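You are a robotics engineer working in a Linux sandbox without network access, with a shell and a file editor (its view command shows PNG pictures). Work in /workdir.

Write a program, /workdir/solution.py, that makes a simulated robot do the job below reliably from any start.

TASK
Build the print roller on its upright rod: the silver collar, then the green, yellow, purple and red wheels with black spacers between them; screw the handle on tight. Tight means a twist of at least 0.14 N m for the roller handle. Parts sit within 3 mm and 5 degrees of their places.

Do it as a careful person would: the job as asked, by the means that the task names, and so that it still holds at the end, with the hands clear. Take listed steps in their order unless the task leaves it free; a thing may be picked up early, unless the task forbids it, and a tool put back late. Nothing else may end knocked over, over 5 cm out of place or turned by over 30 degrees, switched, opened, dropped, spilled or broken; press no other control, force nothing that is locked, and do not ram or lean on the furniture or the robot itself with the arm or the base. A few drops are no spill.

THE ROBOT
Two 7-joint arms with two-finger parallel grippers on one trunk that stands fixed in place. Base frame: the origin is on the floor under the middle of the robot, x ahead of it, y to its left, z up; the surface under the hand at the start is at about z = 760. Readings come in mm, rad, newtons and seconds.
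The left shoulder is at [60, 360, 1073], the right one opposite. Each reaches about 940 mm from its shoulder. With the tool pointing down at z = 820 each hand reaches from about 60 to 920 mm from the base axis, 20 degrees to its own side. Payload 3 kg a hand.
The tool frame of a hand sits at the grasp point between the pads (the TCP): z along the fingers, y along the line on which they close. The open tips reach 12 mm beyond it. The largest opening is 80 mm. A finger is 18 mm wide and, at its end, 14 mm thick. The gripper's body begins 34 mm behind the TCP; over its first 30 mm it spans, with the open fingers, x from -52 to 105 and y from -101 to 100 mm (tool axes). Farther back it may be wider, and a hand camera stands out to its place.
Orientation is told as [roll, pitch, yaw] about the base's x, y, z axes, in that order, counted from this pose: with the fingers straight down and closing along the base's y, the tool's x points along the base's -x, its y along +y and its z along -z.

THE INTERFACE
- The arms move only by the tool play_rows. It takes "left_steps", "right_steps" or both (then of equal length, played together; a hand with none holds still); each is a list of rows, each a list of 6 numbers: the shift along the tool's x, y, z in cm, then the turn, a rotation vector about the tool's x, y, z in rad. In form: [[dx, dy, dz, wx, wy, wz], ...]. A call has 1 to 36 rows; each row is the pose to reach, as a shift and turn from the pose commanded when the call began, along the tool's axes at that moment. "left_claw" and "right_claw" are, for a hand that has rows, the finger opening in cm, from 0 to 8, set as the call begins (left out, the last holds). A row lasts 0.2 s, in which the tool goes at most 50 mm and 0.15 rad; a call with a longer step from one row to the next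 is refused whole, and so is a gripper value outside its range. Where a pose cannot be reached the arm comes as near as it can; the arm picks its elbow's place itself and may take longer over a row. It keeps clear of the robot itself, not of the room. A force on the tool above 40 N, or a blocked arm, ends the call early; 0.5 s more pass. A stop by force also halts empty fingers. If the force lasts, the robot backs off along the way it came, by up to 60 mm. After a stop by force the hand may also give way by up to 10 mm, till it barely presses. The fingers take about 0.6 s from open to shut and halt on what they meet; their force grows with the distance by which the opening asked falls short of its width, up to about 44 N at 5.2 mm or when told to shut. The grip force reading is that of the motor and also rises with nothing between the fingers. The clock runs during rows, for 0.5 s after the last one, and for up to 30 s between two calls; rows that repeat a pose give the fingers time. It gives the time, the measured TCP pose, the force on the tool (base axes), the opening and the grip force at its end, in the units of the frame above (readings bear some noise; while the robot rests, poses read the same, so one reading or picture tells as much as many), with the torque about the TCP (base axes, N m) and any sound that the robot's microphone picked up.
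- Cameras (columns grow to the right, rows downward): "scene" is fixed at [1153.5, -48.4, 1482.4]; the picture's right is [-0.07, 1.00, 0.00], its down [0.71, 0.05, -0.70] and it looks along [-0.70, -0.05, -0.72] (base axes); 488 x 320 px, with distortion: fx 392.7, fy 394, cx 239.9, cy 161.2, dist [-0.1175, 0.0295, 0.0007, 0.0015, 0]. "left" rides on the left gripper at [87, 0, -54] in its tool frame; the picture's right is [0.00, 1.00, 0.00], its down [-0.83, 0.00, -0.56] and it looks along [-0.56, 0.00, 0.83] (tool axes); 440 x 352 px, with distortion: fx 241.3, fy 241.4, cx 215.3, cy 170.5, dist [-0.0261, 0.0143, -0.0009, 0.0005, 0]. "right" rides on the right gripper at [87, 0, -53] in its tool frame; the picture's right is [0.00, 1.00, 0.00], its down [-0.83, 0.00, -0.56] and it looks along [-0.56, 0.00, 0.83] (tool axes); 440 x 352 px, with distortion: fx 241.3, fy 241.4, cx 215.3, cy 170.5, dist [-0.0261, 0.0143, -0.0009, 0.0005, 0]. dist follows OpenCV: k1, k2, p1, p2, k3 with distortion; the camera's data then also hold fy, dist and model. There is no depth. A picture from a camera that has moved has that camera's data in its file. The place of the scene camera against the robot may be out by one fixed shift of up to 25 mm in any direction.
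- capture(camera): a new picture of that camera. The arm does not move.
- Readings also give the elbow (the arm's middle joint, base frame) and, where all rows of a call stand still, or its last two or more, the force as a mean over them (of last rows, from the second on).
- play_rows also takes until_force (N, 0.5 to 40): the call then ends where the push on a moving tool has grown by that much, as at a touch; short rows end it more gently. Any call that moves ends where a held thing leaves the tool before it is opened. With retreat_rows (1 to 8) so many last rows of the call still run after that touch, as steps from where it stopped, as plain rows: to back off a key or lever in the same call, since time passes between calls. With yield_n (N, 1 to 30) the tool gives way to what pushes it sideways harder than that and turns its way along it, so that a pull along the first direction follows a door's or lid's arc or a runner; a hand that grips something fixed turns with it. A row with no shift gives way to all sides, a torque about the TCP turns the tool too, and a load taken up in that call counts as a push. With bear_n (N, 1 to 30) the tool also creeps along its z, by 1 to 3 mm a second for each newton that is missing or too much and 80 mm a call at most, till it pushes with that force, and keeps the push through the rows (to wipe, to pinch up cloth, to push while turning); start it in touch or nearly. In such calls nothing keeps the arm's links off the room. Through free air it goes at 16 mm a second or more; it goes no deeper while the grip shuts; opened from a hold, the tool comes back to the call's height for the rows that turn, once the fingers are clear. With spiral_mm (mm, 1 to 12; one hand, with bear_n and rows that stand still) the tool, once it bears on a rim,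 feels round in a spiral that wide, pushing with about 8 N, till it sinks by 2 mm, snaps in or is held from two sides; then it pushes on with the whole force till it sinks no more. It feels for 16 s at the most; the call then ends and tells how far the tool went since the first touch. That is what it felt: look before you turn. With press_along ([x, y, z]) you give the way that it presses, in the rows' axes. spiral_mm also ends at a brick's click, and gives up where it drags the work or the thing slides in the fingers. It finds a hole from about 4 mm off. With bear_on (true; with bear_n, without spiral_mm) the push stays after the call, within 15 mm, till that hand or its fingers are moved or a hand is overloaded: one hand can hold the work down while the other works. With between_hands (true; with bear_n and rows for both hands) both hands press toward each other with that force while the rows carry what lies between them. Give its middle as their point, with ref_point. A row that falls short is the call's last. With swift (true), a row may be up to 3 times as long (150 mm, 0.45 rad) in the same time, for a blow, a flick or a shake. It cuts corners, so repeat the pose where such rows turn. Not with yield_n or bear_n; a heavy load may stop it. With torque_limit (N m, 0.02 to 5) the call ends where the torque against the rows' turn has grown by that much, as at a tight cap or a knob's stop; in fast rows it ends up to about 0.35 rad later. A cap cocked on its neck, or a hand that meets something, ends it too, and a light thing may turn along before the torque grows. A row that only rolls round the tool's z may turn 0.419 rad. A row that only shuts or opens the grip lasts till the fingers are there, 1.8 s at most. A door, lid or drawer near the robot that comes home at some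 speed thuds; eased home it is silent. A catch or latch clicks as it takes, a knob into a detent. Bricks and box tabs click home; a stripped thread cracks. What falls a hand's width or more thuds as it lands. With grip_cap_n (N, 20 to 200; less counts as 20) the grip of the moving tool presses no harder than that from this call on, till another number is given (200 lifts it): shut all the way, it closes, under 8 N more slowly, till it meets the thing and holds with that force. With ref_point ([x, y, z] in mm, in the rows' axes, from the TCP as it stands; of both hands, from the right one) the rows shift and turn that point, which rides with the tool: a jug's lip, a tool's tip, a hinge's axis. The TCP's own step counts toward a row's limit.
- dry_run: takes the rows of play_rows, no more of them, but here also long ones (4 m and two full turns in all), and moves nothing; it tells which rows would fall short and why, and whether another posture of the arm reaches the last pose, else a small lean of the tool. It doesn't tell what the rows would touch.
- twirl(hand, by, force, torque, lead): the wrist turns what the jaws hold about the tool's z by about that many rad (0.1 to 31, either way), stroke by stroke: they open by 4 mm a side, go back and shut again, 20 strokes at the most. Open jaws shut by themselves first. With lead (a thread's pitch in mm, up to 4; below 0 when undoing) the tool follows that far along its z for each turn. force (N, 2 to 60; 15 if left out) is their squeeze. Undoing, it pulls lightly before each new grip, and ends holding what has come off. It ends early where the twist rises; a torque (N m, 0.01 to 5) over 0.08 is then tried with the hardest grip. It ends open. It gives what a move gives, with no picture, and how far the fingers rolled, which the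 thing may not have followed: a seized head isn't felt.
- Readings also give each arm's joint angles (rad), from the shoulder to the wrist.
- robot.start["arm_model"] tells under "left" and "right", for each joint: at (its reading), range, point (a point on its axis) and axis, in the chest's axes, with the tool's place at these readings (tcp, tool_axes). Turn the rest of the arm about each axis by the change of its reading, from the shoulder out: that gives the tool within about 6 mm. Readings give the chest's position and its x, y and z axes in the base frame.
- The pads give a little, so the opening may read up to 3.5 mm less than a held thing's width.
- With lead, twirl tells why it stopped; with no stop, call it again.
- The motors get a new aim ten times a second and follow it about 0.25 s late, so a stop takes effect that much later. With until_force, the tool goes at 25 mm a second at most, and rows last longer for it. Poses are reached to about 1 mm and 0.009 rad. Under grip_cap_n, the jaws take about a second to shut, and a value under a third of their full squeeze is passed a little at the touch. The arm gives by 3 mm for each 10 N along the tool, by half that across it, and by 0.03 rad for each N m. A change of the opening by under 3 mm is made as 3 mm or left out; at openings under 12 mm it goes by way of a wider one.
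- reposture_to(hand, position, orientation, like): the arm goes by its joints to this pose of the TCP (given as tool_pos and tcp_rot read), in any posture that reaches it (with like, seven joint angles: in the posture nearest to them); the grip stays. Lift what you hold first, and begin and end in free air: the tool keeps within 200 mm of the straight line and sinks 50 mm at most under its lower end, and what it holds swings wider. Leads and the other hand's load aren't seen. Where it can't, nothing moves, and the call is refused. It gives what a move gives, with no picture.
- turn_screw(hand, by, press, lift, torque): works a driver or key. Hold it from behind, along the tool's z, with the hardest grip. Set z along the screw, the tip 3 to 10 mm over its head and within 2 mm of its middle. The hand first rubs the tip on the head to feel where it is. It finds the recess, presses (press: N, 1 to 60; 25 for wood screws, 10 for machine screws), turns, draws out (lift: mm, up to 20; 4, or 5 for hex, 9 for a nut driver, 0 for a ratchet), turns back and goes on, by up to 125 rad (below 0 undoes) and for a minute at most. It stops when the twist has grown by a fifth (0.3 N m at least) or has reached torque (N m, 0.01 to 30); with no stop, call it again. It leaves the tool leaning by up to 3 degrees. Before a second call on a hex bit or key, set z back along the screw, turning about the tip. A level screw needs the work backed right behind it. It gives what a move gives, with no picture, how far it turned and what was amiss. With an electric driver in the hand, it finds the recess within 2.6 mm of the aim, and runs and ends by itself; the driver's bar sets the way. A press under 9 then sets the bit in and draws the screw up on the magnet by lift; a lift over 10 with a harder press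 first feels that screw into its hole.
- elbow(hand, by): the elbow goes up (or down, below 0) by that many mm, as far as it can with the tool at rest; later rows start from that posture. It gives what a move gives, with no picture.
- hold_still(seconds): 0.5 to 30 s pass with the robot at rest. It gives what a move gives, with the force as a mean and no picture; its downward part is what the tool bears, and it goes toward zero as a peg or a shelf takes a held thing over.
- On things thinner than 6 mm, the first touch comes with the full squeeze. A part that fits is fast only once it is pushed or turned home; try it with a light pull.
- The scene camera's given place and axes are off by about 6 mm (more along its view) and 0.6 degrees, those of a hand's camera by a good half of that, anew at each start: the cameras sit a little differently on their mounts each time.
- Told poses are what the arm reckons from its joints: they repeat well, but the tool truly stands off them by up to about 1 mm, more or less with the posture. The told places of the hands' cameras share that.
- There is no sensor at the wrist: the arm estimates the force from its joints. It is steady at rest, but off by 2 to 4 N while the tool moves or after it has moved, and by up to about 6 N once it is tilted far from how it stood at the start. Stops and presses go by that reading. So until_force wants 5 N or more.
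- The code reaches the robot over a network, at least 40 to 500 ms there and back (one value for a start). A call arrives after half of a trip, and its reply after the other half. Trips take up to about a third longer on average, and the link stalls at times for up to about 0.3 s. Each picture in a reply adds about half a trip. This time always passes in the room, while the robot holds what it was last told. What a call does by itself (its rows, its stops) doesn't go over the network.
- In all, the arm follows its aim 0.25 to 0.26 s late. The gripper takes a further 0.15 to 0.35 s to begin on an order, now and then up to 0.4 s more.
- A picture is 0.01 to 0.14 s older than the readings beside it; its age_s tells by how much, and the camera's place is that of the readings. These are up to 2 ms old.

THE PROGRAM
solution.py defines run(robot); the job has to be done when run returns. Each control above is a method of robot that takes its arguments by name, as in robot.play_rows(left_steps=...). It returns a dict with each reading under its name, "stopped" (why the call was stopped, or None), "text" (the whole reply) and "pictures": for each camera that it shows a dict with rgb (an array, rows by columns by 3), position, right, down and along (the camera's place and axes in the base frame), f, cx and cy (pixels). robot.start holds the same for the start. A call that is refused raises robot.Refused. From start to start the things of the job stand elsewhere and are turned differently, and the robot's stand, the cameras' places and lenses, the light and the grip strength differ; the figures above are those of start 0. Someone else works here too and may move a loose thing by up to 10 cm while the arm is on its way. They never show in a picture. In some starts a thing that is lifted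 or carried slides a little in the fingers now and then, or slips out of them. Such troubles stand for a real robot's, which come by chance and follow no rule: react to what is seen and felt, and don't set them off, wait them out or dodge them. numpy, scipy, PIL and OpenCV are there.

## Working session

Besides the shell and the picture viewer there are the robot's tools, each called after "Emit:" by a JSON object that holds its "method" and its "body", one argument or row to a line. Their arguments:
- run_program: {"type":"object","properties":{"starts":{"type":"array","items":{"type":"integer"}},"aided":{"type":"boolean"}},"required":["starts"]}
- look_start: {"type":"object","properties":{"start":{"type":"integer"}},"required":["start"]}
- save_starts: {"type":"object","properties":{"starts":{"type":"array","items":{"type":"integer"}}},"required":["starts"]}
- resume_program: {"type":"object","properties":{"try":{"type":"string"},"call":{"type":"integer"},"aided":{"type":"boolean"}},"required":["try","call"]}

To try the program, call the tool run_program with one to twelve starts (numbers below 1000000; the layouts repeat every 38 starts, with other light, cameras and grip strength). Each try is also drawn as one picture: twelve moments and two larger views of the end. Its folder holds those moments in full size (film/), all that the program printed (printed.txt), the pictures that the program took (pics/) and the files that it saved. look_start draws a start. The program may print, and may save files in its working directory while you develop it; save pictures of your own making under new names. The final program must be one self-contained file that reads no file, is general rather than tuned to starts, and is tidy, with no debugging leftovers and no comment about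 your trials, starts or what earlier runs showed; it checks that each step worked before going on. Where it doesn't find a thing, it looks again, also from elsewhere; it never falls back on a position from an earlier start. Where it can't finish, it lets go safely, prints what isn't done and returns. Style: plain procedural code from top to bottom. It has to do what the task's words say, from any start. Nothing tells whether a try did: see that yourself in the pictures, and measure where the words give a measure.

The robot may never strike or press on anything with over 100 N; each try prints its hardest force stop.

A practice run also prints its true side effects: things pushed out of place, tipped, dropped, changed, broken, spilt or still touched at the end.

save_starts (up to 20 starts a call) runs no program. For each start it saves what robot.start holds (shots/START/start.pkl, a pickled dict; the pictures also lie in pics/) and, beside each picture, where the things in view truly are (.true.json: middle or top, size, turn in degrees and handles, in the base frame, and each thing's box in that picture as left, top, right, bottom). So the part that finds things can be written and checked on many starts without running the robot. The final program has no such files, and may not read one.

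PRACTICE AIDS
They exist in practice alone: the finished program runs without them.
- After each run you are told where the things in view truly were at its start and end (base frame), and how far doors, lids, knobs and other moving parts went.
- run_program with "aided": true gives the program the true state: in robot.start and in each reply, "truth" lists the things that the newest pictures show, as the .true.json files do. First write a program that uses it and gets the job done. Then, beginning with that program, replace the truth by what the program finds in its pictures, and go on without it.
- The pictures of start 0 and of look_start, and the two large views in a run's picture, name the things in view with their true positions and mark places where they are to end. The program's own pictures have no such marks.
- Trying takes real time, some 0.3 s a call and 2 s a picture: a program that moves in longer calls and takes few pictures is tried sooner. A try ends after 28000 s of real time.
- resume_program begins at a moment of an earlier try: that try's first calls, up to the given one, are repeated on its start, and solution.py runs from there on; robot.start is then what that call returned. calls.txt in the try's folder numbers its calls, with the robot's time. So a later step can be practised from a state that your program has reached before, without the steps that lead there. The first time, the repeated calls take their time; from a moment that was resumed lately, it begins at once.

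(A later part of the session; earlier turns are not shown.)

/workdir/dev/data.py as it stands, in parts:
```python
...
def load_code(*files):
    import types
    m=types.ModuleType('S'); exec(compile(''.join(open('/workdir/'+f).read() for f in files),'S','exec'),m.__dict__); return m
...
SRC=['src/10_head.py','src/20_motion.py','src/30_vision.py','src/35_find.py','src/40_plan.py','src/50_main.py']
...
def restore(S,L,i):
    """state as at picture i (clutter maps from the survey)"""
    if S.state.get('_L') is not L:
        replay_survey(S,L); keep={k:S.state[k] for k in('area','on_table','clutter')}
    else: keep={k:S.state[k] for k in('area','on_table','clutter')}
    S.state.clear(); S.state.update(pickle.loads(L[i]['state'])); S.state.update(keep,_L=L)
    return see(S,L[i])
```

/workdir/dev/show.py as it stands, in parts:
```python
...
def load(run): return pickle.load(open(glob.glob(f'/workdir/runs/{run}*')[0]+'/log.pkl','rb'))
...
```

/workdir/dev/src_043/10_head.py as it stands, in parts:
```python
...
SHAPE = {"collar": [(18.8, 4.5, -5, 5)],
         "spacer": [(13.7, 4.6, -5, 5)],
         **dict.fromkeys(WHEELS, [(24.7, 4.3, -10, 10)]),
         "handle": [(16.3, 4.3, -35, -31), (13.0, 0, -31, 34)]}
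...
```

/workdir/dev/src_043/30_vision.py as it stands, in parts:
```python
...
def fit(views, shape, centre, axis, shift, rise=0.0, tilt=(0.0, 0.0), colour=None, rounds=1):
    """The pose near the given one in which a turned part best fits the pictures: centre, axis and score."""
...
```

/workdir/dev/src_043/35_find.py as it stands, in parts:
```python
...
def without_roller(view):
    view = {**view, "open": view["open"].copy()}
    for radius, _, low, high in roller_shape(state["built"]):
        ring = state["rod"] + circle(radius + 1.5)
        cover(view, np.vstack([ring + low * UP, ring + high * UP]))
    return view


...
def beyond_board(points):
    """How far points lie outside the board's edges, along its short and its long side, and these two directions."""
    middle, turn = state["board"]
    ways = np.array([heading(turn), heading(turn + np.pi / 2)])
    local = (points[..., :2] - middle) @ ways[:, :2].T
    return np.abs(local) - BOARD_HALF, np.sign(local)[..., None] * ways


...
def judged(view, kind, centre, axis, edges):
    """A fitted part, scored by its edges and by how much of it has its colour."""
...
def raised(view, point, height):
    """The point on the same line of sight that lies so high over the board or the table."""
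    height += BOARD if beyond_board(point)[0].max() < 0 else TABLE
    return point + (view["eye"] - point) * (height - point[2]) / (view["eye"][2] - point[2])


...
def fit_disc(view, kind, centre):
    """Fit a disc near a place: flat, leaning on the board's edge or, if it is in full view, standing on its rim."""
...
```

Emit:
{"method": "run_program", "body": {
  "starts": [9,47,85,123,161,90,52,57,98,128],
  "aided": true
}}

```text
start 9: the program ran to its end; ended at 921 s after 352 calls; force stops 1, the hardest at 40 N; side effects: none; picture: runs/043_start9/film.png
truly, at the start (base frame, mm): collar middle [573.0, -148.0, 774.0], turned -169.0 degrees; print wheel middle [645.0, -150.0, 779.0], turned -90.0 degrees; spacer ring middle [535.0, 149.0, 774.0], turned 22.0 degrees; print wheel middle [640.0, 250.0, 779.0], turned -90.0 degrees; spacer ring middle [645.0, -228.0, 774.0], turned 31.0 degrees; print wheel middle [645.0, -60.0, 779.0], turned -90.0 degrees; spacer ring middle [699.0, 48.0, 771.0], turned 150.0 degrees; print wheel middle [616.0, 139.0, 779.0], turned 34.0 degrees; roller handle middle [518.0, -199.0, 784.0], turned 77.0 degrees; roller rod middle [645.0, 50.0, 870.0], turned -90.0 degrees; roller work board middle [575.0, 50.0, 782.0], turned -90.0 degrees; bottle cap middle [770.0, 250.0, 766.0], turned -90.0 degrees
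truly, at the end (base frame, mm): print wheel middle [646.0, 50.0, 859.0], turned 48.0 degrees; print wheel middle [646.0, 50.0, 889.0], turned -125.0 degrees; print wheel middle [646.0, 50.0, 919.0], turned -112.0 degrees; print wheel middle [646.0, 50.0, 949.0], turned 23.0 degrees; roller handle middle [646.0, 50.0, 995.0], turned 179.0 degrees; sponge middle [780.0, -510.0, 776.0]
Done: the roller is built and its handle is tightened to about 0.40 N m.
real 2380 s, cpu 185 s, 60 pictures

start 47: the program ran to its end; ended at 894 s after 144 calls; force stops 0; side effects: none; picture: runs/043_start47/film.png
truly, at the start (base frame, mm): collar middle [573.0, -148.0, 774.0], turned -169.0 degrees; print wheel middle [645.0, -150.0, 779.0], turned -90.0 degrees; spacer ring middle [535.0, 149.0, 774.0], turned 22.0 degrees; print wheel middle [640.0, 250.0, 779.0], turned -90.0 degrees; spacer ring middle [645.0, -228.0, 774.0], turned 31.0 degrees; print wheel middle [645.0, -60.0, 779.0], turned -90.0 degrees; spacer ring middle [699.0, 48.0, 771.0], turned 150.0 degrees; print wheel middle [616.0, 139.0, 779.0], turned 34.0 degrees; roller handle middle [518.0, -200.0, 784.0], turned 77.0 degrees; roller rod middle [645.0, 50.0, 870.0], turned -90.0 degrees; bottle cap middle [770.0, 250.0, 766.0], turned -90.0 degrees; roller work board middle [575.0, 50.0, 782.0], turned -90.0 degrees; paint jar lid middle [840.0, 265.0, 765.0], turned -70.0 degrees; blank drawing sheet middle [795.0, 435.0, 760.0], its own corners [[714.0, 534.0, 760.0], [729.0, 325.0, 760.0], [876.0, 335.0, 760.0], [862.0, 545.0, 760.0]], 100% lying open; paint jar lid middle [915.0, 235.0, 794.0], turned -80.0 degrees; white paint jar middle [915.0, 235.0, 779.0], turned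 -80.0 degrees
truly, at the end (base frame, mm): collar middle [573.0, -148.0, 774.0], turned -169.0 degrees; print wheel middle [645.0, -150.0, 779.0], turned -90.0 degrees; spacer ring middle [535.0, 149.0, 774.0], turned 22.0 degrees; print wheel middle [640.0, 250.0, 779.0], turned -90.0 degrees; spacer ring middle [645.0, -228.0, 774.0], turned 31.0 degrees; print wheel middle [645.0, -60.0, 779.0], turned -90.0 degrees; spacer ring middle [707.0, 35.0, 765.0], turned 153.0 degrees; print wheel middle [616.0, 139.0, 779.0], turned 34.0 degrees; roller handle middle [617.0, -221.0, 782.0], turned -12.0 degrees; sponge middle [780.0, -510.0, 776.0]
Stopped: the spacer could not be picked up. Not done: put on the collar, put on the green wheel, put on the spacer, put on the yellow wheel, put on the spacer, put on the purple wheel, put on the spacer, put on the red wheel, put on the handle, screw the handle tight.
real 1378 s, cpu 526 s, 21 pictures

start 85: the program ran to its end; ended at 1181 s after 422 calls; force stops 0; side effects: none; picture: runs/043_start85/film.png
truly, at the start (base frame, mm): collar middle [573.0, -148.0, 774.0], turned -169.0 degrees; print wheel middle [645.0, -150.0, 779.0], turned -90.0 degrees; spacer ring middle [535.0, 149.0, 774.0], turned 22.0 degrees; print wheel middle [640.0, 250.0, 779.0], turned -90.0 degrees; spacer ring middle [645.0, -228.0, 774.0], turned 31.0 degrees; print wheel middle [645.0, -60.0, 779.0], turned -90.0 degrees; spacer ring middle [699.0, 48.0, 771.0], turned 150.0 degrees; print wheel middle [616.0, 139.0, 779.0], turned 34.0 degrees; roller handle middle [518.0, -199.0, 784.0], turned 77.0 degrees; roller rod middle [645.0, 50.0, 870.0], turned -90.0 degrees; roller work board middle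 [575.0, 50.0, 782.0], turned -90.0 degrees; bottle cap middle [770.0, 250.0, 766.0], turned -90.0 degrees; spare mixing cup middle [810.0, -255.0, 775.0], turned -50.0 degrees; fine liner brush middle [821.0, -390.0, 770.0], turned 0.0 degrees; round paintbrush middle [822.0, -350.0, 771.0], turned 0.0 degrees; sponge middle [780.0, -510.0, 776.0]
truly, at the end (base frame, mm): print wheel middle [646.0, 50.0, 859.0], turned -101.0 degrees; print wheel middle [645.0, 50.0, 889.0], turned -134.0 degrees; print wheel middle [645.0, 50.0, 919.0], turned -122.0 degrees; print wheel middle [645.0, 50.0, 949.0], turned 19.0 degrees; roller handle middle [645.0, 50.0, 995.0], turned 67.0 degrees; sponge middle [780.0, -510.0, 776.0]; blank drawing sheet middle [795.0, 435.0, 760.0], its own corners [[714.0, 535.0, 760.0], [729.0, 325.0, 760.0], [876.0, 335.0, 760.0], [861.0, 545.0, 760.0]], 100% lying open
truly, parts that move: pen drawer slides from 0 (shut) to 320 (open) mm: 0 at the start, 0 to 0 on the way, 0 at the end
Done: the roller is built and its handle is tightened to about 0.27 N m.
real 2656 s, cpu 293 s, 76 pictures

start 123: the program ran to its end; ended at 917 s after 351 calls; force stops 0; side effects: none; picture: runs/043_start123/film.png
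truly, at the start (base frame, mm): collar middle [573.0, -148.0, 774.0], turned -169.0 degrees; print wheel middle [645.0, -150.0, 779.0], turned -90.0 degrees; spacer ring middle [535.0, 149.0, 774.0], turned 22.0 degrees; print wheel middle [640.0, 250.0, 779.0], turned -90.0 degrees; spacer ring middle [645.0, -228.0, 774.0], turned 31.0 degrees; print wheel middle [645.0, -60.0, 779.0], turned -90.0 degrees; spacer ring middle [699.0, 48.0, 771.0], turned 150.0 degrees; print wheel middle [616.0, 139.0, 779.0], turned 34.0 degrees; roller handle middle [518.0, -200.0, 784.0], turned 77.0 degrees; roller rod middle [645.0, 50.0, 870.0], turned -90.0 degrees; roller work board middle [575.0, 50.0, 782.0], turned -90.0 degrees; spare mixing cup middle [810.0, -255.0, 775.0], turned -50.0 degrees; round paintbrush middle [822.0, -350.0, 771.0], turned 0.0 degrees; fine liner brush middle [820.0, -390.0, 770.0], turned 0.0 degrees
truly, at the end (base frame, mm): print wheel middle [645.0, 49.0, 859.0], turned 62.0 degrees; print wheel middle [645.0, 49.0, 889.0], turned -104.0 degrees; print wheel middle [645.0, 49.0, 919.0], turned -98.0 degrees; print wheel middle [645.0, 50.0, 949.0], turned 36.0 degrees; roller handle middle [645.0, 49.0, 995.0], turned -165.0 degrees; sponge middle [780.0, -510.0, 776.0]
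Done: the roller is built and its handle is tightened to about 0.34 N m.
real 2383 s, cpu 177 s, 63 pictures

start 161: the program ran to its end; ended at 876 s after 339 calls; force stops 0; side effects: none; picture: runs/043_start161/film.png
truly, at the start (base frame, mm): collar middle [573.0, -148.0, 774.0], turned -169.0 degrees; print wheel middle [645.0, -150.0, 779.0], turned -90.0 degrees; spacer ring middle [535.0, 149.0, 774.0], turned 22.0 degrees; print wheel middle [640.0, 250.0, 779.0], turned -90.0 degrees; spacer ring middle [645.0, -228.0, 774.0], turned 31.0 degrees; print wheel middle [645.0, -60.0, 779.0], turned -90.0 degrees; spacer ring middle [699.0, 48.0, 771.0], turned 150.0 degrees; print wheel middle [616.0, 139.0, 779.0], turned 34.0 degrees; roller handle middle [518.0, -200.0, 784.0], turned 77.0 degrees; roller rod middle [645.0, 50.0, 870.0], turned -90.0 degrees; roller work board middle [575.0, 50.0, 782.0], turned -90.0 degrees; spare mixing cup middle [810.0, -255.0, 775.0], turned -50.0 degrees; round paintbrush middle [822.0, -350.0, 771.0], turned 0.0 degrees; fine liner brush middle [820.0, -390.0, 770.0], turned 0.0 degrees; wide flat paintbrush middle [763.0, -70.0, 794.0], turned 65.0 degrees; brush rest middle [875.0, -370.0, 770.0], turned -90.0 degrees
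truly, at the end (base frame, mm): print wheel middle [645.0, 50.0, 859.0], turned 21.0 degrees; print wheel middle [645.0, 50.0, 889.0], turned -150.0 degrees; print wheel middle [645.0, 50.0, 919.0], turned -139.0 degrees; print wheel middle [645.0, 50.0, 949.0], turned -3.0 degrees; roller handle middle [645.0, 50.0, 995.0], turned 152.0 degrees; sponge middle [780.0, -510.0, 776.0]; blank drawing sheet middle [795.0, 435.0, 760.0], its own corners [[714.0, 534.0, 760.0], [729.0, 325.0, 760.0], [876.0, 335.0, 760.0], [862.0, 545.0, 760.0]], 100% lying open
Done: the roller is built and its handle is tightened to about 0.35 N m.
real 2370 s, cpu 166 s, 58 pictures

start 90: the program ran to its end; ended at 757 s after 319 calls; force stops 0; side effects: none; picture: runs/043_start90/film.png
truly, at the start (base frame, mm): collar middle [585.0, -145.0, 774.0], turned -90.0 degrees; print wheel middle [695.0, -150.0, 779.0], turned -90.0 degrees; spacer ring middle [561.0, -41.0, 774.0], turned -103.0 degrees; print wheel middle [690.0, 250.0, 779.0], turned -90.0 degrees; spacer ring middle [527.0, 93.0, 774.0], turned 176.0 degrees; print wheel middle [713.0, -51.0, 779.0], turned -89.0 degrees; spacer ring middle [747.0, 104.0, 772.0], turned 88.0 degrees; print wheel middle [685.0, 160.0, 779.0], turned -90.0 degrees; roller handle middle [576.0, 13.0, 784.0], turned -145.0 degrees; roller rod middle [695.0, 50.0, 870.0], turned -90.0 degrees; roller work board middle [625.0, 50.0, 782.0], turned -90.0 degrees
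truly, at the end (base frame, mm): print wheel middle [696.0, 50.0, 859.0], turned -81.0 degrees; print wheel middle [696.0, 50.0, 889.0], turned -147.0 degrees; print wheel middle [696.0, 50.0, 919.0], turned -112.0 degrees; print wheel middle [695.0, 50.0, 949.0], turned -80.0 degrees; roller handle middle [695.0, 50.0, 995.0], turned -117.0 degrees
Done: the roller is built and its handle is tightened to about 0.45 N m.
real 2131 s, cpu 118 s, 55 pictures

start 52: the program ran to its end; ended at 826 s after 324 calls; force stops 0; side effects: none; picture: runs/043_start52/film.png
truly, at the start (base frame, mm): collar middle [585.0, -145.0, 774.0], turned -90.0 degrees; print wheel middle [695.0, -150.0, 779.0], turned -90.0 degrees; spacer ring middle [561.0, -41.0, 774.0], turned -103.0 degrees; print wheel middle [690.0, 250.0, 779.0], turned -90.0 degrees; spacer ring middle [527.0, 93.0, 774.0], turned 176.0 degrees; print wheel middle [713.0, -51.0, 779.0], turned -89.0 degrees; spacer ring middle [747.0, 104.0, 772.0], turned 88.0 degrees; print wheel middle [685.0, 160.0, 779.0], turned -90.0 degrees; roller handle middle [576.0, 13.0, 784.0], turned -145.0 degrees; spare mixing cup middle [860.0, -255.0, 775.0], turned -50.0 degrees; wide flat paintbrush middle [813.0, -70.0, 794.0], turned 65.0 degrees; round paintbrush middle [872.0, -350.0, 771.0], turned 0.0 degrees; roller rod middle [695.0, 50.0, 870.0], turned -90.0 degrees; fine liner brush middle [871.0, -390.0, 770.0], turned 0.0 degrees
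truly, at the end (base frame, mm): print wheel middle [694.0, 50.0, 859.0], turned -78.0 degrees; print wheel middle [694.0, 49.0, 889.0], turned -158.0 degrees; print wheel middle [694.0, 50.0, 919.0], turned -109.0 degrees; print wheel middle [694.0, 50.0, 949.0], turned -84.0 degrees; roller handle middle [694.0, 50.0, 995.0], turned -114.0 degrees
Done: the roller is built and its handle is tightened to about 0.45 N m.
real 2370 s, cpu 115 s, 57 pictures

start 57: the program ran to its end; ended at 681 s after 304 calls; force stops 0; side effects: none; picture: runs/043_start57/film.png
truly, at the start (base frame, mm): collar middle [607.0, -243.0, 774.0], turned 24.0 degrees; print wheel middle [693.0, -228.0, 779.0], turned -45.0 degrees; spacer ring middle [511.0, 117.0, 774.0], turned -111.0 degrees; print wheel middle [709.0, 239.0, 777.0], turned -104.0 degrees; spacer ring middle [524.0, -18.0, 774.0], turned 165.0 degrees; print wheel middle [702.0, -141.0, 779.0], turned -160.0 degrees; spacer ring middle [752.0, 43.0, 770.0], turned -69.0 degrees; print wheel middle [685.0, 60.0, 779.0], turned -90.0 degrees; roller handle middle [510.0, -228.0, 782.0], turned 67.0 degrees; roller rod middle [695.0, -50.0, 870.0], turned -90.0 degrees; roller work board middle [625.0, -50.0, 782.0], turned -90.0 degrees; bottle cap middle [820.0, 150.0, 766.0], turned -90.0 degrees; paint jar lid middle [890.0, 165.0, 765.0], turned -70.0 degrees
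truly, at the end (base frame, mm): print wheel middle [694.0, -50.0, 859.0], turned -104.0 degrees; print wheel middle [694.0, -50.0, 889.0], turned 92.0 degrees; print wheel middle [694.0, -50.0, 919.0], turned 132.0 degrees; print wheel middle [694.0, -50.0, 949.0], turned -141.0 degrees; roller handle middle [694.0, -50.0, 995.0], turned 84.0 degrees
Done: the roller is built and its handle is tightened to about 0.41 N m.
real 1924 s, cpu 94 s, 54 pictures

start 98: the program ran to its end; ended at 784 s after 319 calls; force stops 0; side effects: none; picture: runs/043_start98/film.png
truly, at the start (base frame, mm): collar middle [535.0, -195.0, 774.0], turned -90.0 degrees; print wheel middle [645.0, -200.0, 779.0], turned -90.0 degrees; spacer ring middle [535.0, 45.0, 774.0], turned -74.0 degrees; print wheel middle [640.0, 200.0, 779.0], turned -90.0 degrees; spacer ring middle [467.0, 82.0, 774.0], turned -127.0 degrees; print wheel middle [645.0, -110.0, 779.0], turned -90.0 degrees; spacer ring middle [696.0, -51.0, 773.0], turned -63.0 degrees; print wheel middle [635.0, 110.0, 779.0], turned -90.0 degrees; roller handle middle [499.0, -52.0, 784.0], turned -41.0 degrees; roller rod middle [645.0, 0.0, 870.0], turned -90.0 degrees; roller work board middle [575.0, 0.0, 782.0], turned -90.0 degrees; spare mixing cup middle [810.0, -305.0, 775.0], turned -50.0 degrees; wide flat paintbrush middle [763.0, -120.0, 794.0], turned 65.0 degrees; bottle cap middle [770.0, 200.0, 766.0], turned -90.0 degrees; round paintbrush middle [822.0, -400.0, 771.0], turned 0.0 degrees; fine liner brush middle [821.0, -440.0, 770.0], turned 0.0 degrees
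truly, at the end (base frame, mm): collar middle [645.0, 1.0, 844.0], turned -86.0 degrees; print wheel middle [645.0, 0.0, 859.0], turned -28.0 degrees; print wheel middle [645.0, 1.0, 889.0], turned -154.0 degrees; print wheel middle [645.0, 1.0, 919.0], turned -102.0 degrees; print wheel middle [645.0, 1.0, 949.0], turned -90.0 degrees; roller handle middle [645.0, 0.0, 995.0], turned -120.0 degrees; sponge middle [780.0, -560.0, 776.0]
Done: the roller is built and its handle is tightened to about 0.40 N m.
real 2106 s, cpu 80 s, 56 pictures

start 128: the program ran to its end; ended at 730 s after 324 calls; force stops 0; side effects: none; picture: runs/043_start128/film.png
truly, at the start (base frame, mm): collar middle [585.0, -145.0, 774.0], turned -90.0 degrees; print wheel middle [695.0, -150.0, 779.0], turned -90.0 degrees; spacer ring middle [561.0, -41.0, 774.0], turned -103.0 degrees; print wheel middle [690.0, 250.0, 779.0], turned -90.0 degrees; spacer ring middle [527.0, 93.0, 774.0], turned 176.0 degrees; print wheel middle [713.0, -51.0, 779.0], turned -89.0 degrees; spacer ring middle [747.0, 104.0, 772.0], turned 88.0 degrees; print wheel middle [685.0, 160.0, 779.0], turned -90.0 degrees; roller handle middle [576.0, 13.0, 784.0], turned -145.0 degrees; roller rod middle [695.0, 50.0, 870.0], turned -90.0 degrees; roller work board middle [625.0, 50.0, 782.0], turned -90.0 degrees; wide flat paintbrush middle [813.0, -70.0, 794.0], turned 65.0 degrees; bottle cap middle [820.0, 250.0, 766.0], turned -90.0 degrees
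truly, at the end (base frame, mm): print wheel middle [695.0, 50.0, 859.0], turned -126.0 degrees; print wheel middle [695.0, 51.0, 889.0], turned -177.0 degrees; print wheel middle [695.0, 51.0, 919.0], turned -137.0 degrees; print wheel middle [695.0, 51.0, 949.0], turned -111.0 degrees; roller handle middle [695.0, 50.0, 995.0], turned -152.0 degrees
Done: the roller is built and its handle is tightened to about 0.44 N m.
real 2115 s, cpu 114 s, 55 pictures
```

```bash
cd /workdir; cp dev/final_036.py solution.py; grep -n -E "GRIP|NUDGE|DRAG|STOP|SHORT|EXC|REST|HELD| drag<| nudge<" runs/043_start47/dbg.txt | cut -c1-230 | head -120
```

```text
28:NUDGE to [706.3, 37.1, 765.0] spacer left [708.28, 47.0, 785.23, 0.49, 0.45] clear 4.4 score 0.67 [0.46, 0.03, 0.89] err [-0.3, -0.4, -0.2] tilt 31
34:NUDGE to [705.1, 37.6, 765.0] spacer left [705.0, 46.16, 785.23, 0.42, 0.45] clear 3.2 score 0.74 [0.53, -0.02, 0.85] err [-0.8, 0.6, 0.8] tilt 31
39:DRAG to [713.5, -42.0, 765.0] spacer right [704.23, 39.14, 784.89, -1.05, 0.52] clear 3.2 score 0.74 [0.0, 0.0, 1.0] err [6.1, -10.4, -6.0] tilt 31
46:NUDGE to [716.3, 42.5, 765.0] spacer right [714.13, 28.81, 785.48, -1.05, 0.7] clear 4.6 score 0.62 [0.29, -0.01, 0.96] err [-3.1, 2.5, 4.2] tilt 0
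52:DRAG to [766.2, 39.0, 765.0] spacer left [716.59, 43.24, 784.98, 1.19, 0.7] clear 6.2 score 0.62 [0.0, 0.0, 1.0] err [9.3, 8.5, 0.0] tilt 0
60:DRAG to [756.2, -28.0, 765.0] spacer right [706.08, 36.57, 784.89, -1.05, 0.52] clear 6.0 score 0.86 [0.0, 0.0, 1.0] err [-0.0, 1.0, 0.0] tilt 0
68:NUDGE to [716.4, 42.3, 765.0] spacer right [714.26, 28.44, 785.48, -1.05, 0.7] clear 4.6 score 0.65 [0.29, 0.02, 0.96] err [-3.0, 2.2, 4.4] tilt 0
74:DRAG to [766.3, 38.8, 765.0] spacer left [716.72, 43.07, 784.98, 1.19, 0.7] clear 6.2 score 0.65 [0.0, 0.0, 1.0] err [9.4, 8.3, 0.0] tilt 0
82:DRAG to [755.9, -28.0, 765.0] spacer right [705.79, 36.61, 784.92, -1.05, 0.52] clear 6.0 score 0.85 [0.0, 0.0, 1.0] err [-0.3, 1.1, 0.0] tilt 0
90:NUDGE to [715.9, 42.8, 765.0] spacer right [713.28, 31.18, 785.39, -0.98, 0.52] clear 5.4 score 0.66 [0.3, 0.01, 0.95] err [-3.0, 2.0, 4.3] tilt 0
96:DRAG to [765.8, 39.3, 765.0] spacer left [716.24, 43.56, 784.98, 1.19, 0.7] clear 7.0 score 0.66 [0.0, 0.0, 1.0] err [8.9, 8.8, 0.0] tilt 0
104:DRAG to [755.7, -28.2, 765.0] spacer right [705.58, 36.44, 784.92, -1.05, 0.52] clear 6.2 score 0.85 [0.0, 0.0, 1.0] err [-0.5, 0.9, 0.0] tilt 0
112:NUDGE to [716.8, 42.5, 765.0] spacer right [714.66, 28.71, 785.48, -1.05, 0.7] clear 4.6 score 0.66 [0.27, 0.01, 0.96] err [-2.6, 2.4, 4.3] tilt 0
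118:DRAG to [766.7, 39.0, 765.0] spacer left [717.11, 43.27, 784.98, 1.19, 0.7] clear 6.8 score 0.66 [0.0, 0.0, 1.0] err [9.8, 8.5, 0.0] tilt 0
126:DRAG to [755.7, -28.0, 765.0] spacer right [705.56, 36.6, 784.9, -1.05, 0.52] clear 6.0 score 0.85 [0.0, 0.0, 1.0] err [-0.5, 0.0, 0.0] tilt 0
134:NUDGE to [716.7, 42.8, 765.0] spacer right [714.52, 28.81, 785.48, -1.05, 0.7] clear 4.6 score 0.64 [0.28, 0.04, 0.96] err [-2.7, 1.5, 4.5] tilt 0
140:DRAG to [766.5, 39.3, 765.0] spacer left [716.96, 43.59, 784.98, 1.19, 0.7] clear 7.0 score 0.64 [0.0, 0.0, 1.0] err [9.7, 7.8, 0.0] tilt 0
148:DRAG to [756.1, -28.1, 765.0] spacer right [705.9, 36.51, 784.87, -1.05, 0.52] clear 6.2 score 0.85 [0.0, 0.0, 1.0] err [-0.2, -0.0, -0.0] tilt 0
156:NUDGE to [717.0, 42.6, 765.0] spacer right [714.86, 28.64, 785.48, -1.05, 0.7] clear 4.6 score 0.67 [0.26, 0.02, 0.97] err [-2.4, 1.4, 4.2] tilt 0
162:DRAG to [766.9, 39.1, 765.0] spacer left [717.31, 43.32, 784.98, 1.19, 0.7] clear 6.8 score 0.67 [0.0, 0.0, 1.0] err [10.0, 7.6, 0.0] tilt 0
170:DRAG to [756.2, -27.9, 765.0] spacer right [706.06, 36.74, 784.91, -1.05, 0.52] clear 6.0 score 0.85 [0.0, 0.0, 1.0] err [-0.0, 0.2, 0.0] tilt 0
178:NUDGE to [716.3, 43.7, 765.0] spacer right [713.69, 31.84, 785.39, -0.98, 0.52] clear 4.6 score 0.66 [0.28, 0.04, 0.96] err [-2.6, 1.7, 4.4] tilt 0
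184:EXC Traceback (most recent call last):
```

```bash
cd /workdir; for s in 9 85 123 161; do echo == $s; awk '/HELD collar/{exit} {print NR": "$0}' runs/043_start$s/dbg.txt | grep -E "GRIP|NUDGE|DRAG|STOP|SHORT|EXC|REST|HELD" | cut -c1-215; done
```

```text
== 9
28: NUDGE to [706.0, 35.6, 765.0] spacer left [705.83, 44.19, 785.23, 0.42, 0.45] clear 2.7 score 0.74 [0.52, -0.02, 0.85] err [0.1, -1.4, 0.4] tilt 31
34: NUDGE to [705.8, 37.5, 765.0] spacer left [705.68, 46.12, 785.23, 0.42, 0.45] clear 2.7 score 0.74 [0.53, -0.02, 0.85] err [-0.1, 0.6, 0.8] tilt 31
39: DRAG to [745.8, 106.8, 765.0] spacer left [704.51, 36.29, 784.89, 0.77, 0.52] clear 3.5 score 0.74 [0.0, 0.0, 1.0] err [6.8, -10.5, -6.0] tilt 31
43: NUDGE to [716.5, 38.8, 765.0] spacer right [709.68, 33.67, 785.23, -0.91, 0.45] clear 3.2 score 0.67 [0.34, -0.01, 0.94] err [-2.0, -0.5, 4.4] tilt 0
50: NUDGE to [715.0, 41.2, 765.0] spacer right [710.7, 32.88, 785.23, -0.91, 0.45] clear 3.2 score 0.71 [0.35, -0.02, 0.93] err [-3.4, 1.9, 4.5] tilt 0
55: DRAG to [734.4, 118.8, 765.0] spacer left [713.92, 39.76, 784.89, 0.91, 0.52] clear 3.7 score 0.71 [0.0, 0.0, 1.0] err [8.0, 9.2, 0.0] tilt 0
62: DRAG to [749.2, 103.0, 765.0] spacer left [707.95, 32.46, 784.84, 0.77, 0.52] clear 3.7 score 0.82 [0.0, 0.0, 1.0] err [0.2, -0.3, -0.1] tilt 0
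65:   #47 t206 l slide<drag<take [707.9, 32.5, 785.3] [0.0, 0.52, 0.77] F [-0.4, 0.7, 1.3] Tz -0.1 0.11 gap 0.0 STOP stopped in row 5 (left hand): the force on the tool changed by as much as was asked; the commanded
73: GRIP spacer left [749.24, 102.99, 776.09, 1.33, 0.52] clear 13.2 score 0.82 [0.0, 0.0, 1.0] err [40.2, 69.0, 0.0] tilt 0
77: GRIP spacer left [750.78, 102.42, 776.09, 1.33, 0.52] clear 13.6 score 0.81 [0.0, 0.0, 1.0] err [-0.2, 0.4, -0.0] tilt 0
83: HELD spacer True [-5.9, -0.1, 9.8] pitch 31 tilt 1 err [0.6, 0.4, -1.0] tilt 1
84: REST [508.72, 259.94, 785.44, -3.12, 0.54]
88:   #65 t248 l slide<set_down<clear_the_way [509.1, 260.0, 787.1] [-0.0, 0.54, -3.12] F [0.9, -0.2, 1.3] Tz 0.13 0.18 gap 26.4 STOP stopped in row 5 (left hand): the force on the tool changed by as much as was ask
91: GRIP collar right [574.1, -147.43, 782.2, 3.28, 0.0] clear 14.4 score 0.85 [0.0, 0.0, 1.0] err [1.1, 0.6, -0.0] tilt 0
96: GRIP collar right [573.77, -148.07, 785.11, 3.28, 0.75] clear 14.4 score 0.66 [0.0, 0.0, 1.0] err [0.8, -0.1, -0.1] tilt 0
100: GRIP collar right [573.28, -147.73, 785.11, 3.28, 0.75] clear 14.4 score 0.77 [0.0, 0.0, 1.0] err [0.3, 0.3, -0.1] tilt 0
== 85
28: NUDGE to [704.0, 37.8, 765.0] spacer left [705.98, 47.89, 785.23, 0.49, 0.45] clear 3.2 score 0.76 [0.52, -0.01, 0.85] err [-2.6, 0.5, 0.4] tilt 31
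34: NUDGE to [704.7, 36.2, 765.0] spacer left [704.54, 44.73, 785.23, 0.42, 0.45] clear 3.2 score 0.75 [0.49, -0.01, 0.87] err [-1.2, -0.8, -0.1] tilt 31
40: DRAG to [744.7, 105.5, 765.0] spacer left [703.37, 34.93, 784.89, 0.77, 0.52] clear 3.5 score 0.75 [0.0, 0.0, 1.0] err [5.7, -11.8, -6.0] tilt 31
44: NUDGE to [716.1, 38.0, 765.0] spacer right [711.26, 30.16, 785.23, -0.98, 0.45] clear 3.2 score 0.64 [0.23, -0.05, 0.97] err [-2.8, -2.3, 4.2] tilt 0
51: NUDGE to [716.5, 42.4, 765.0] spacer right [713.26, 31.56, 785.23, -0.98, 0.45] clear 2.7 score 0.73 [0.27, 0.01, 0.96] err [-2.5, 1.5, 4.3] tilt 0
56: DRAG to [713.7, 122.3, 765.0] spacer left [715.04, 41.3, 784.89, 0.63, 0.52] clear 3.7 score 0.73 [0.0, 0.0, 1.0] err [9.5, 8.4, 0.0] tilt 0
63: NUDGE to [716.4, 39.0, 765.0] spacer right [711.45, 30.62, 785.23, -0.98, 0.45] clear 3.0 score 0.62 [0.29, 0.02, 0.96] err [-3.6, -1.9, 4.3] tilt 0
70: NUDGE to [714.0, 26.3, 765.0] spacer left [714.5, 36.64, 785.23, 0.63, 0.45] clear 3.2 score 0.74 [0.27, 0.02, 0.96] err [-3.0, 1.9, 4.3] tilt 0
77: NUDGE to [713.4, 22.4, 765.0] spacer left [713.92, 33.0, 785.23, 0.63, 0.45] clear 2.0 score 0.64 [0.25, -0.02, 0.97] err [-3.6, -1.8, 4.5] tilt 0
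82: DRAG to [719.2, -23.4, 765.0] spacer right [712.59, 28.74, 784.73, -1.05, 0.45] clear 3.1 score 0.74 [0.0, 0.0, 1.0] err [6.0, -7.7, 0.0] tilt 0
89: DRAG to [747.6, 102.7, 765.0] spacer left [706.32, 32.15, 784.77, 0.77, 0.52] clear 3.7 score 0.81 [0.0, 0.0, 1.0] err [-0.4, 0.4, -0.1] tilt 0
96: DRAG to [746.5, 101.0, 765.0] spacer left [705.18, 30.49, 784.91, 0.77, 0.52] clear 3.7 score 0.75 [0.0, 0.0, 1.0] err [-1.5, -1.3, 0.0] tilt 0
99:   #72 t398 l slide<drag<take [705.1, 30.7, 784.9] [0.0, 0.53, 0.77] F [2.0, -1.0, -0.3] Tz 0.06 -0.06 gap 0.0 STOP stopped in row 5 (left hand): the force on the tool changed by as much as was asked; the command
107: GRIP spacer left [746.47, 101.02, 776.09, 1.33, 0.52] clear 11.6 score 0.75 [0.0, 0.0, 1.0] err [38.5, 68.0, 0.0] tilt 0
111: GRIP spacer left [748.07, 100.44, 776.09, 1.33, 0.52] clear 9.8 score 0.76 [0.0, 0.0, 1.0] err [-0.9, -1.6, -0.1] tilt 0
117: HELD spacer True [-5.8, -0.4, 10.0] pitch 32 tilt 2 err [-0.5, -1.3, -1.0] tilt 1
118: REST [506.53, 258.8, 785.54, -3.12, 0.55]
122:   #90 t441 l slide<set_down<clear_the_way [505.9, 258.9, 784.9] [0.0, 0.55, -3.12] F [-1.3, -0.6, 1.2] Tz 0.16 -0.05 gap 26.2 STOP stopped in row 5 (left hand): the force on the tool changed by as much as was a
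125: GRIP collar right [572.38, -146.66, 782.18, 3.28, 0.0] clear 14.2 score 0.84 [0.0, 0.0, 1.0] err [-0.6, 1.3, -0.0] tilt 0
130: GRIP collar right [572.64, -147.91, 782.2, 3.28, 0.0] clear 14.4 score 0.69 [0.0, 0.0, 1.0] err [-0.4, 0.1, -0.1] tilt 0
== 123
28: NUDGE to [705.6, 36.5, 765.0] spacer left [705.44, 45.02, 785.23, 0.42, 0.45] clear 3.2 score 0.72 [0.44, 0.0, 0.9] err [-0.3, -0.5, -0.3] tilt 31
34: NUDGE to [705.5, 36.5, 765.0] spacer left [705.4, 45.13, 785.23, 0.42, 0.45] clear 3.2 score 0.76 [0.52, -0.03, 0.85] err [-0.4, -0.4, 0.6] tilt 31
39: DRAG to [745.5, 105.8, 765.0] spacer left [704.23, 35.26, 784.89, 0.77, 0.52] clear 3.7 score 0.76 [0.0, 0.0, 1.0] err [6.5, -11.5, -6.0] tilt 31
43: NUDGE to [716.1, 40.0, 765.0] spacer right [709.32, 34.8, 785.23, -0.91, 0.45] clear 3.2 score 0.65 [0.27, -0.01, 0.96] err [-2.3, -1.4, 4.4] tilt 0
50: NUDGE to [715.2, 42.2, 765.0] spacer right [710.89, 33.72, 785.23, -0.91, 0.45] clear 3.2 score 0.67 [0.31, 0.01, 0.95] err [-3.2, 0.7, 4.3] tilt 0
57: DRAG to [734.6, 119.8, 765.0] spacer left [714.12, 40.79, 784.89, 0.91, 0.52] clear 3.7 score 0.67 [0.0, 0.0, 1.0] err [8.2, 8.2, 0.0] tilt 0
64: DRAG to [748.5, 104.4, 765.0] spacer left [707.19, 33.83, 784.86, 0.77, 0.52] clear 3.7 score 0.79 [0.0, 0.0, 1.0] err [0.5, 1.1, -0.0] tilt 0
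67:   #49 t217 l slide<drag<take [707.9, 34.1, 785.1] [0.0, 0.52, 0.78] F [-0.7, 0.6, 0.6] Tz 0.05 0.01 gap 0.0 STOP stopped in row 5 (left hand): the force on the tool changed by as much as was asked; the commanded
75: GRIP spacer left [748.48, 104.36, 776.09, 1.33, 0.52] clear 14.4 score 0.79 [0.0, 0.0, 1.0] err [40.5, 70.4, 0.0] tilt 0
79: GRIP spacer left [748.27, 102.7, 776.1, 1.33, 0.52] clear 14.0 score 0.84 [0.0, 0.0, 1.0] err [0.3, -0.3, 0.0] tilt 0
87: HELD spacer True [-5.0, 0.0, 10.1] pitch 31 tilt 2 err [-0.4, -0.6, -0.3] tilt 0
88: REST [505.61, 259.42, 785.34, -3.12, 0.55]
92:   #69 t264 l slide<set_down<clear_the_way [504.9, 258.4, 787.7] [0.0, 0.55, -3.12] F [-0.4, 0.1, -0.3] Tz -0.02 -0.17 gap 26.2 STOP stopped in row 5 (left hand): the force on the tool changed by as much as was a
95: GRIP collar right [573.41, -147.54, 782.2, 3.28, 0.0] clear 14.4 score 0.82 [0.0, 0.0, 1.0] err [0.4, 0.5, -0.0] tilt 0
100: GRIP collar right [573.68, -147.87, 782.17, 3.28, 0.0] clear 14.0 score 0.67 [0.0, 0.0, 1.0] err [0.7, 0.1, -0.0] tilt 0
== 161
28: NUDGE to [707.6, 37.4, 765.0] spacer left [706.86, 46.06, 785.23, 0.49, 0.45] clear 3.4 score 0.76 [0.48, -0.02, 0.88] err [0.9, 0.0, 0.1] tilt 31
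34: NUDGE to [708.0, 37.7, 765.0] spacer left [709.21, 47.99, 785.23, 0.56, 0.45] clear 4.0 score 0.77 [0.44, -0.01, 0.9] err [0.6, -0.1, -0.8] tilt 31
40: DRAG to [748.0, 107.0, 765.0] spacer left [706.7, 36.44, 784.89, 0.77, 0.52] clear 3.7 score 0.77 [0.0, 0.0, 1.0] err [9.0, -10.3, -6.0] tilt 31
44: DRAG to [747.5, 106.1, 765.0] spacer left [706.23, 35.54, 784.89, 0.77, 0.52] clear 3.7 score 0.81 [0.0, 0.0, 1.0] err [-0.5, -0.2, 0.0] tilt 0
47:   #34 t141 l slide<drag<take [706.3, 35.5, 785.3] [0.0, 0.52, 0.77] F [-1.2, -0.5, 2.9] Tz 0.2 -0.01 gap 0.0 STOP stopped in row 5 (left hand): the force on the tool changed by as much as was asked; the commande
55: GRIP spacer left [747.52, 106.06, 776.09, 0.91, 0.52] clear 3.2 score 0.81 [0.0, 0.0, 1.0] err [39.5, 69.1, 0.0] tilt 0
59: GRIP spacer left [747.33, 105.0, 776.17, 1.33, 0.52] clear 13.8 score 0.83 [0.0, 0.0, 1.0] err [-0.7, -0.0, 0.1] tilt 1
63: GRIP spacer left [747.51, 105.29, 776.15, 1.33, 0.52] clear 14.0 score 0.82 [0.0, 0.0, 1.0] err [-0.5, 0.3, 0.1] tilt 1
66:   #48 t174 l slide<lower_to<pinch [747.6, 105.2, 776.5] [0.0, 0.52, 1.32] F [0.6, 0.1, 0.9] Tz 0.05 0.08 gap 48.4 STOP stopped in row 3 (left hand): the force on the tool changed by as much as was asked; the com
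70: HELD spacer True [-5.7, 0.1, 10.1] pitch 31 tilt 2 err [-0.2, 0.3, -0.6] tilt 1
71: REST [506.02, 258.91, 785.68, -3.12, 0.55]
75:   #55 t195 l slide<set_down<clear_the_way [507.0, 259.7, 785.1] [0.0, 0.55, -3.12] F [-1.4, 1.9, 3.8] Tz -0.11 0.03 gap 27.3 STOP stopped in row 5 (left hand): the force on the tool changed by as much as was ask
78: GRIP collar right [574.05, -147.16, 782.19, 3.28, 0.0] clear 14.3 score 0.85 [0.0, 0.0, 1.0] err [1.1, 0.8, -0.0] tilt 0
83: GRIP collar right [573.57, -148.26, 785.11, 3.28, 0.75] clear 14.4 score 0.70 [0.0, 0.0, 1.0] err [0.6, -0.3, -0.1] tilt 0
87: GRIP collar right [572.84, -148.19, 785.11, 3.28, 0.75] clear 14.4 score 0.76 [0.0, 0.0, 1.0] err [-0.2, -0.2, -0.0] tilt 0
```

```bash
cd /workdir; ls -l --time-style=full-iso runs/043_start*/film.png runs/036_start*/film.png | awk '{print $6,$7,$9}' | cut -c1-19,30-; uptime; grep -n "STOP" runs/043_start9/dbg.txt | grep -v "changed by as much" | cut -c1-330
```

```text
1970-01-01 00:00:00 runs/036_start26/film.png
1970-01-01 00:00:00 runs/036_start27/film.png
1970-01-01 00:00:00 runs/036_start28/film.png
1970-01-01 00:00:00 runs/036_start29/film.png
1970-01-01 00:00:00 runs/036_start30/film.png
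1970-01-01 00:00:00 runs/036_start31/film.png
1970-01-01 00:00:00 runs/036_start32/film.png
1970-01-01 00:00:00 runs/036_start33/film.png
1970-01-01 00:00:00 runs/036_start34/film.png
1970-01-01 00:00:00 runs/036_start35/film.png
1970-01-01 00:00:00 runs/036_start36/film.png
1970-01-01 00:00:00 runs/036_start37/film.png
1970-01-01 00:00:00 runs/043_start123/film.png
1970-01-01 00:00:00 runs/043_start128/film.png
1970-01-01 00:00:00 runs/043_start161/film.png
1970-01-01 00:00:00 runs/043_start47/film.png
1970-01-01 00:00:00 runs/043_start52/film.png
1970-01-01 00:00:00 runs/043_start57/film.png
1970-01-01 00:00:00 runs/043_start85/film.png
1970-01-01 00:00:00 runs/043_start9/film.png
1970-01-01 00:00:00 runs/043_start90/film.png
1970-01-01 00:00:00 runs/043_start98/film.png
 18:22:36 up 1 day,  3:35,  0 users,  load average: 0.00, 0.00, 0.00
257:  #187 t489 r slide<drag<take [662.6, -253.7, 788.8] [0.0, 0.21, -3.14] F [0.3, -1.3, -0.7] Tz 0.11 0.16 gap 0.0 STOP stopped in row 2 (right hand): the force on the tool passed its limit at 40 N (the readings are from after the stop); the commande 
442:  #331 t871 l stroke_handle<turn_till_tight<screw_handle [647.3, 50.3, 1017.6] [0.0, 0.0, 0.08] F [0.4, -1.4, 0.3] Tz -0.06 0.58 gap 26.0 STOP stopped in row 17 (left hand): the torque grew by the amount asked; the commanded pose is now the measured one 
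452:  #337 t881 l stroke_handle<turn_till_tight<screw_handle [647.6, 50.3, 1017.9] [-0.0, 0.0, 1.0] F [-0.4, -0.9, -1.6] Tz -0.25 0.69 gap 25.7 STOP stopped in row 2 (left hand): the torque grew by the amount asked; the commanded pose is now the measured one 
```

```bash
cd /workdir; cat > /tmp/t21.py <<'EOF'
import sys,time,cv2; sys.path.insert(0,'/workdir/dev')
from data import *
S=load_code(*SRC)
ims=[]
for run in sys.argv[1:]:
    L=pickle.load(open(f'/workdir/runs/{run}/log.pkl','rb'))
    for i in range(7,min(len(L),16)):
        if 'hover_over' not in L[i]['tag']: continue
        T=[t for t in L[i]['truth'] or [] if t['name']=='spacer ring' and 690<t['centre'][0]<715 and 20<t['centre'][1]<60]
        if not T: continue
        v=S.without_roller(restore(S,L,i)); c=np.array(T[0]['centre'],float)
        now=S.fit_disc(v,'spacer',c+[0,0,0])
        flat=S.judged(v,'spacer',*S.fit([v],S.SHAPE['spacer'],S.raised(v,now['centre'],5),S.UP,1.5,0.7))
        print(run,i,L[i]['cam'],'true',c,T[0]['tilt'],'out %.1f'%S.beyond_board(c)[0].max(),'| now',now['centre'].round(1),'tilt %.0f'%np.degrees(np.arccos(now['axis'][2])),'%.2f'%now['score'],'| flat',flat['centre'].round(1),'%.2f'%flat['score'],'out %.1f'%S.beyond_board(flat['centre'])[0].max(),flush=True)
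EOF
(timeout 500 python3 /tmp/t21.py 043_start47 043_start9 043_start161 > /tmp/a.txt 2>&1 & timeout 500 python3 /tmp/t21.py 043_start85 043_start123 > /tmp/b.txt 2>&1; wait); cat /tmp/a.txt /tmp/b.txt
```

```text
043_start47 7 left true [699.  48. 771.] 31 out 5.4 | now [698.3  48.7 771.8] tilt 32 0.74 | flat [701.4  49.5 765. ] 0.46 out 7.8
043_start47 8 right true [707.  34. 765.] 0 out 13.5 | now [703.6  36.4 769.4] tilt 19 0.62 | flat [705.6  35.3 765. ] 0.73 out 12.1
043_start47 9 left true [707.  34. 765.] 0 out 13.5 | now [706.9  34.9 765. ] tilt 0 0.85 | flat [707.  35. 765.] 0.86 out 13.4
043_start47 10 right true [707.  34. 765.] 0 out 13.5 | now [704.   36.1 769.3] tilt 17 0.65 | flat [705.7  35.  764.9] 0.73 out 12.1
043_start47 11 left true [707.  34. 765.] 0 out 13.5 | now [706.7  35.1 765. ] tilt 0 0.85 | flat [706.7  35.1 765. ] 0.86 out 13.2
043_start47 12 right true [707.  34. 765.] 0 out 13.5 | now [704.   36.  769.3] tilt 18 0.66 | flat [705.6  34.6 765.1] 0.73 out 12.1
043_start47 13 left true [707.  34. 765.] 0 out 13.5 | now [706.4  34.8 765. ] tilt 0 0.85 | flat [706.8  34.8 765. ] 0.85 out 13.3
043_start47 14 right true [707.  34. 765.] 0 out 13.5 | now [704.4  36.5 769.3] tilt 16 0.66 | flat [705.8  35.1 765. ] 0.74 out 12.3
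043_start47 15 left true [707.  35. 765.] 0 out 13.5 | now [706.5  35.  765. ] tilt 0 0.85 | flat [706.6  35.1 765. ] 0.85 out 13.1
043_start9 7 left true [699.  48. 771.] 31 out 4.9 | now [698.7  48.5 772. ] tilt 33 0.74 | flat [701.2  49.2 765. ] 0.50 out 7.1
043_start9 8 left true [707.  32. 765.] 0 out 12.9 | now [705.1  31.6 769.4] tilt 20 0.67 | flat [707.3  32.6 765. ] 0.78 out 13.2
043_start9 9 right true [707.  32. 765.] 0 out 12.9 | now [703.6  33.8 769.6] tilt 21 0.71 | flat [706.2  32.4 764.9] 0.79 out 12.1
043_start9 10 left true [709.  34. 765.] 0 out 14.9 | now [709.2  33.7 765. ] tilt 0 0.82 | flat [709.2  33.7 764.9] 0.82 out 15.2
043_start161 7 left true [699.  48. 771.] 31 out 5.8 | now [699.5  47.9 770.4] tilt 27 0.77 | flat [701.   48.8 764.9] 0.48 out 7.8
043_start161 8 left true [708.  37. 765.] 0 out 14.8 | now [707.5  36.8 765. ] tilt 0 0.81 | flat [707.5  36.8 765. ] 0.81 out 14.3
043_start85 7 left true [699.  48. 771.] 31 out 5.8 | now [697.9  47.2 770.8] tilt 30 0.75 | flat [700.9  47.5 765. ] 0.47 out 7.6
043_start85 8 left true [707.  34. 765.] 0 out 13.7 | now [703.7  31.3 769.7] tilt 19 0.61 | flat [705.8  32.6 764.9] 0.78 out 12.5
043_start85 9 right true [707.  34. 765.] 0 out 13.7 | now [704.4  35.4 769.3] tilt 17 0.73 | flat [705.7  34.  765.1] 0.79 out 12.4
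043_start85 10 left true [708.  34. 765.] 0 out 14.7 | now [706.2  33.  765. ] tilt 0 0.77 | flat [706.2  33.  765. ] 0.77 out 12.9
043_start85 11 right true [708.  34. 765.] 0 out 14.7 | now [706.7  34.5 765. ] tilt 0 0.80 | flat [706.7  34.5 765. ] 0.80 out 13.4
043_start85 12 left true [708.  34. 765.] 0 out 14.7 | now [706.5  33.4 764.9] tilt 0 0.77 | flat [706.5  33.3 764.9] 0.77 out 13.2
043_start85 13 right true [708.  33. 765.] 0 out 14.7 | now [707.6  33.4 764.9] tilt 0 0.81 | flat [707.6  33.4 765. ] 0.81 out 14.3
043_start85 14 left true [708.  33. 765.] 0 out 14.7 | now [706.9  31.9 765. ] tilt 0 0.77 | flat [706.9  31.9 764.9] 0.77 out 13.6
043_start123 7 left true [699.  48. 771.] 31 out 5.5 | now [698.7  47.6 771.6] tilt 31 0.76 | flat [701.1  48.3 765.1] 0.50 out 7.7
043_start123 8 left true [707.  34. 765.] 0 out 13.5 | now [704.7  32.7 769.3] tilt 16 0.66 | flat [706.8  33.6 765. ] 0.79 out 13.3
043_start123 9 right true [707.  34. 765.] 0 out 13.5 | now [703.6  34.8 769.4] tilt 21 0.67 | flat [705.6  33.6 765. ] 0.77 out 12.1
043_start123 10 left true [708.  34. 765.] 0 out 14.5 | now [707.8  34.  765. ] tilt 0 0.78 | flat [707.9  34.  765. ] 0.80 out 14.4
```

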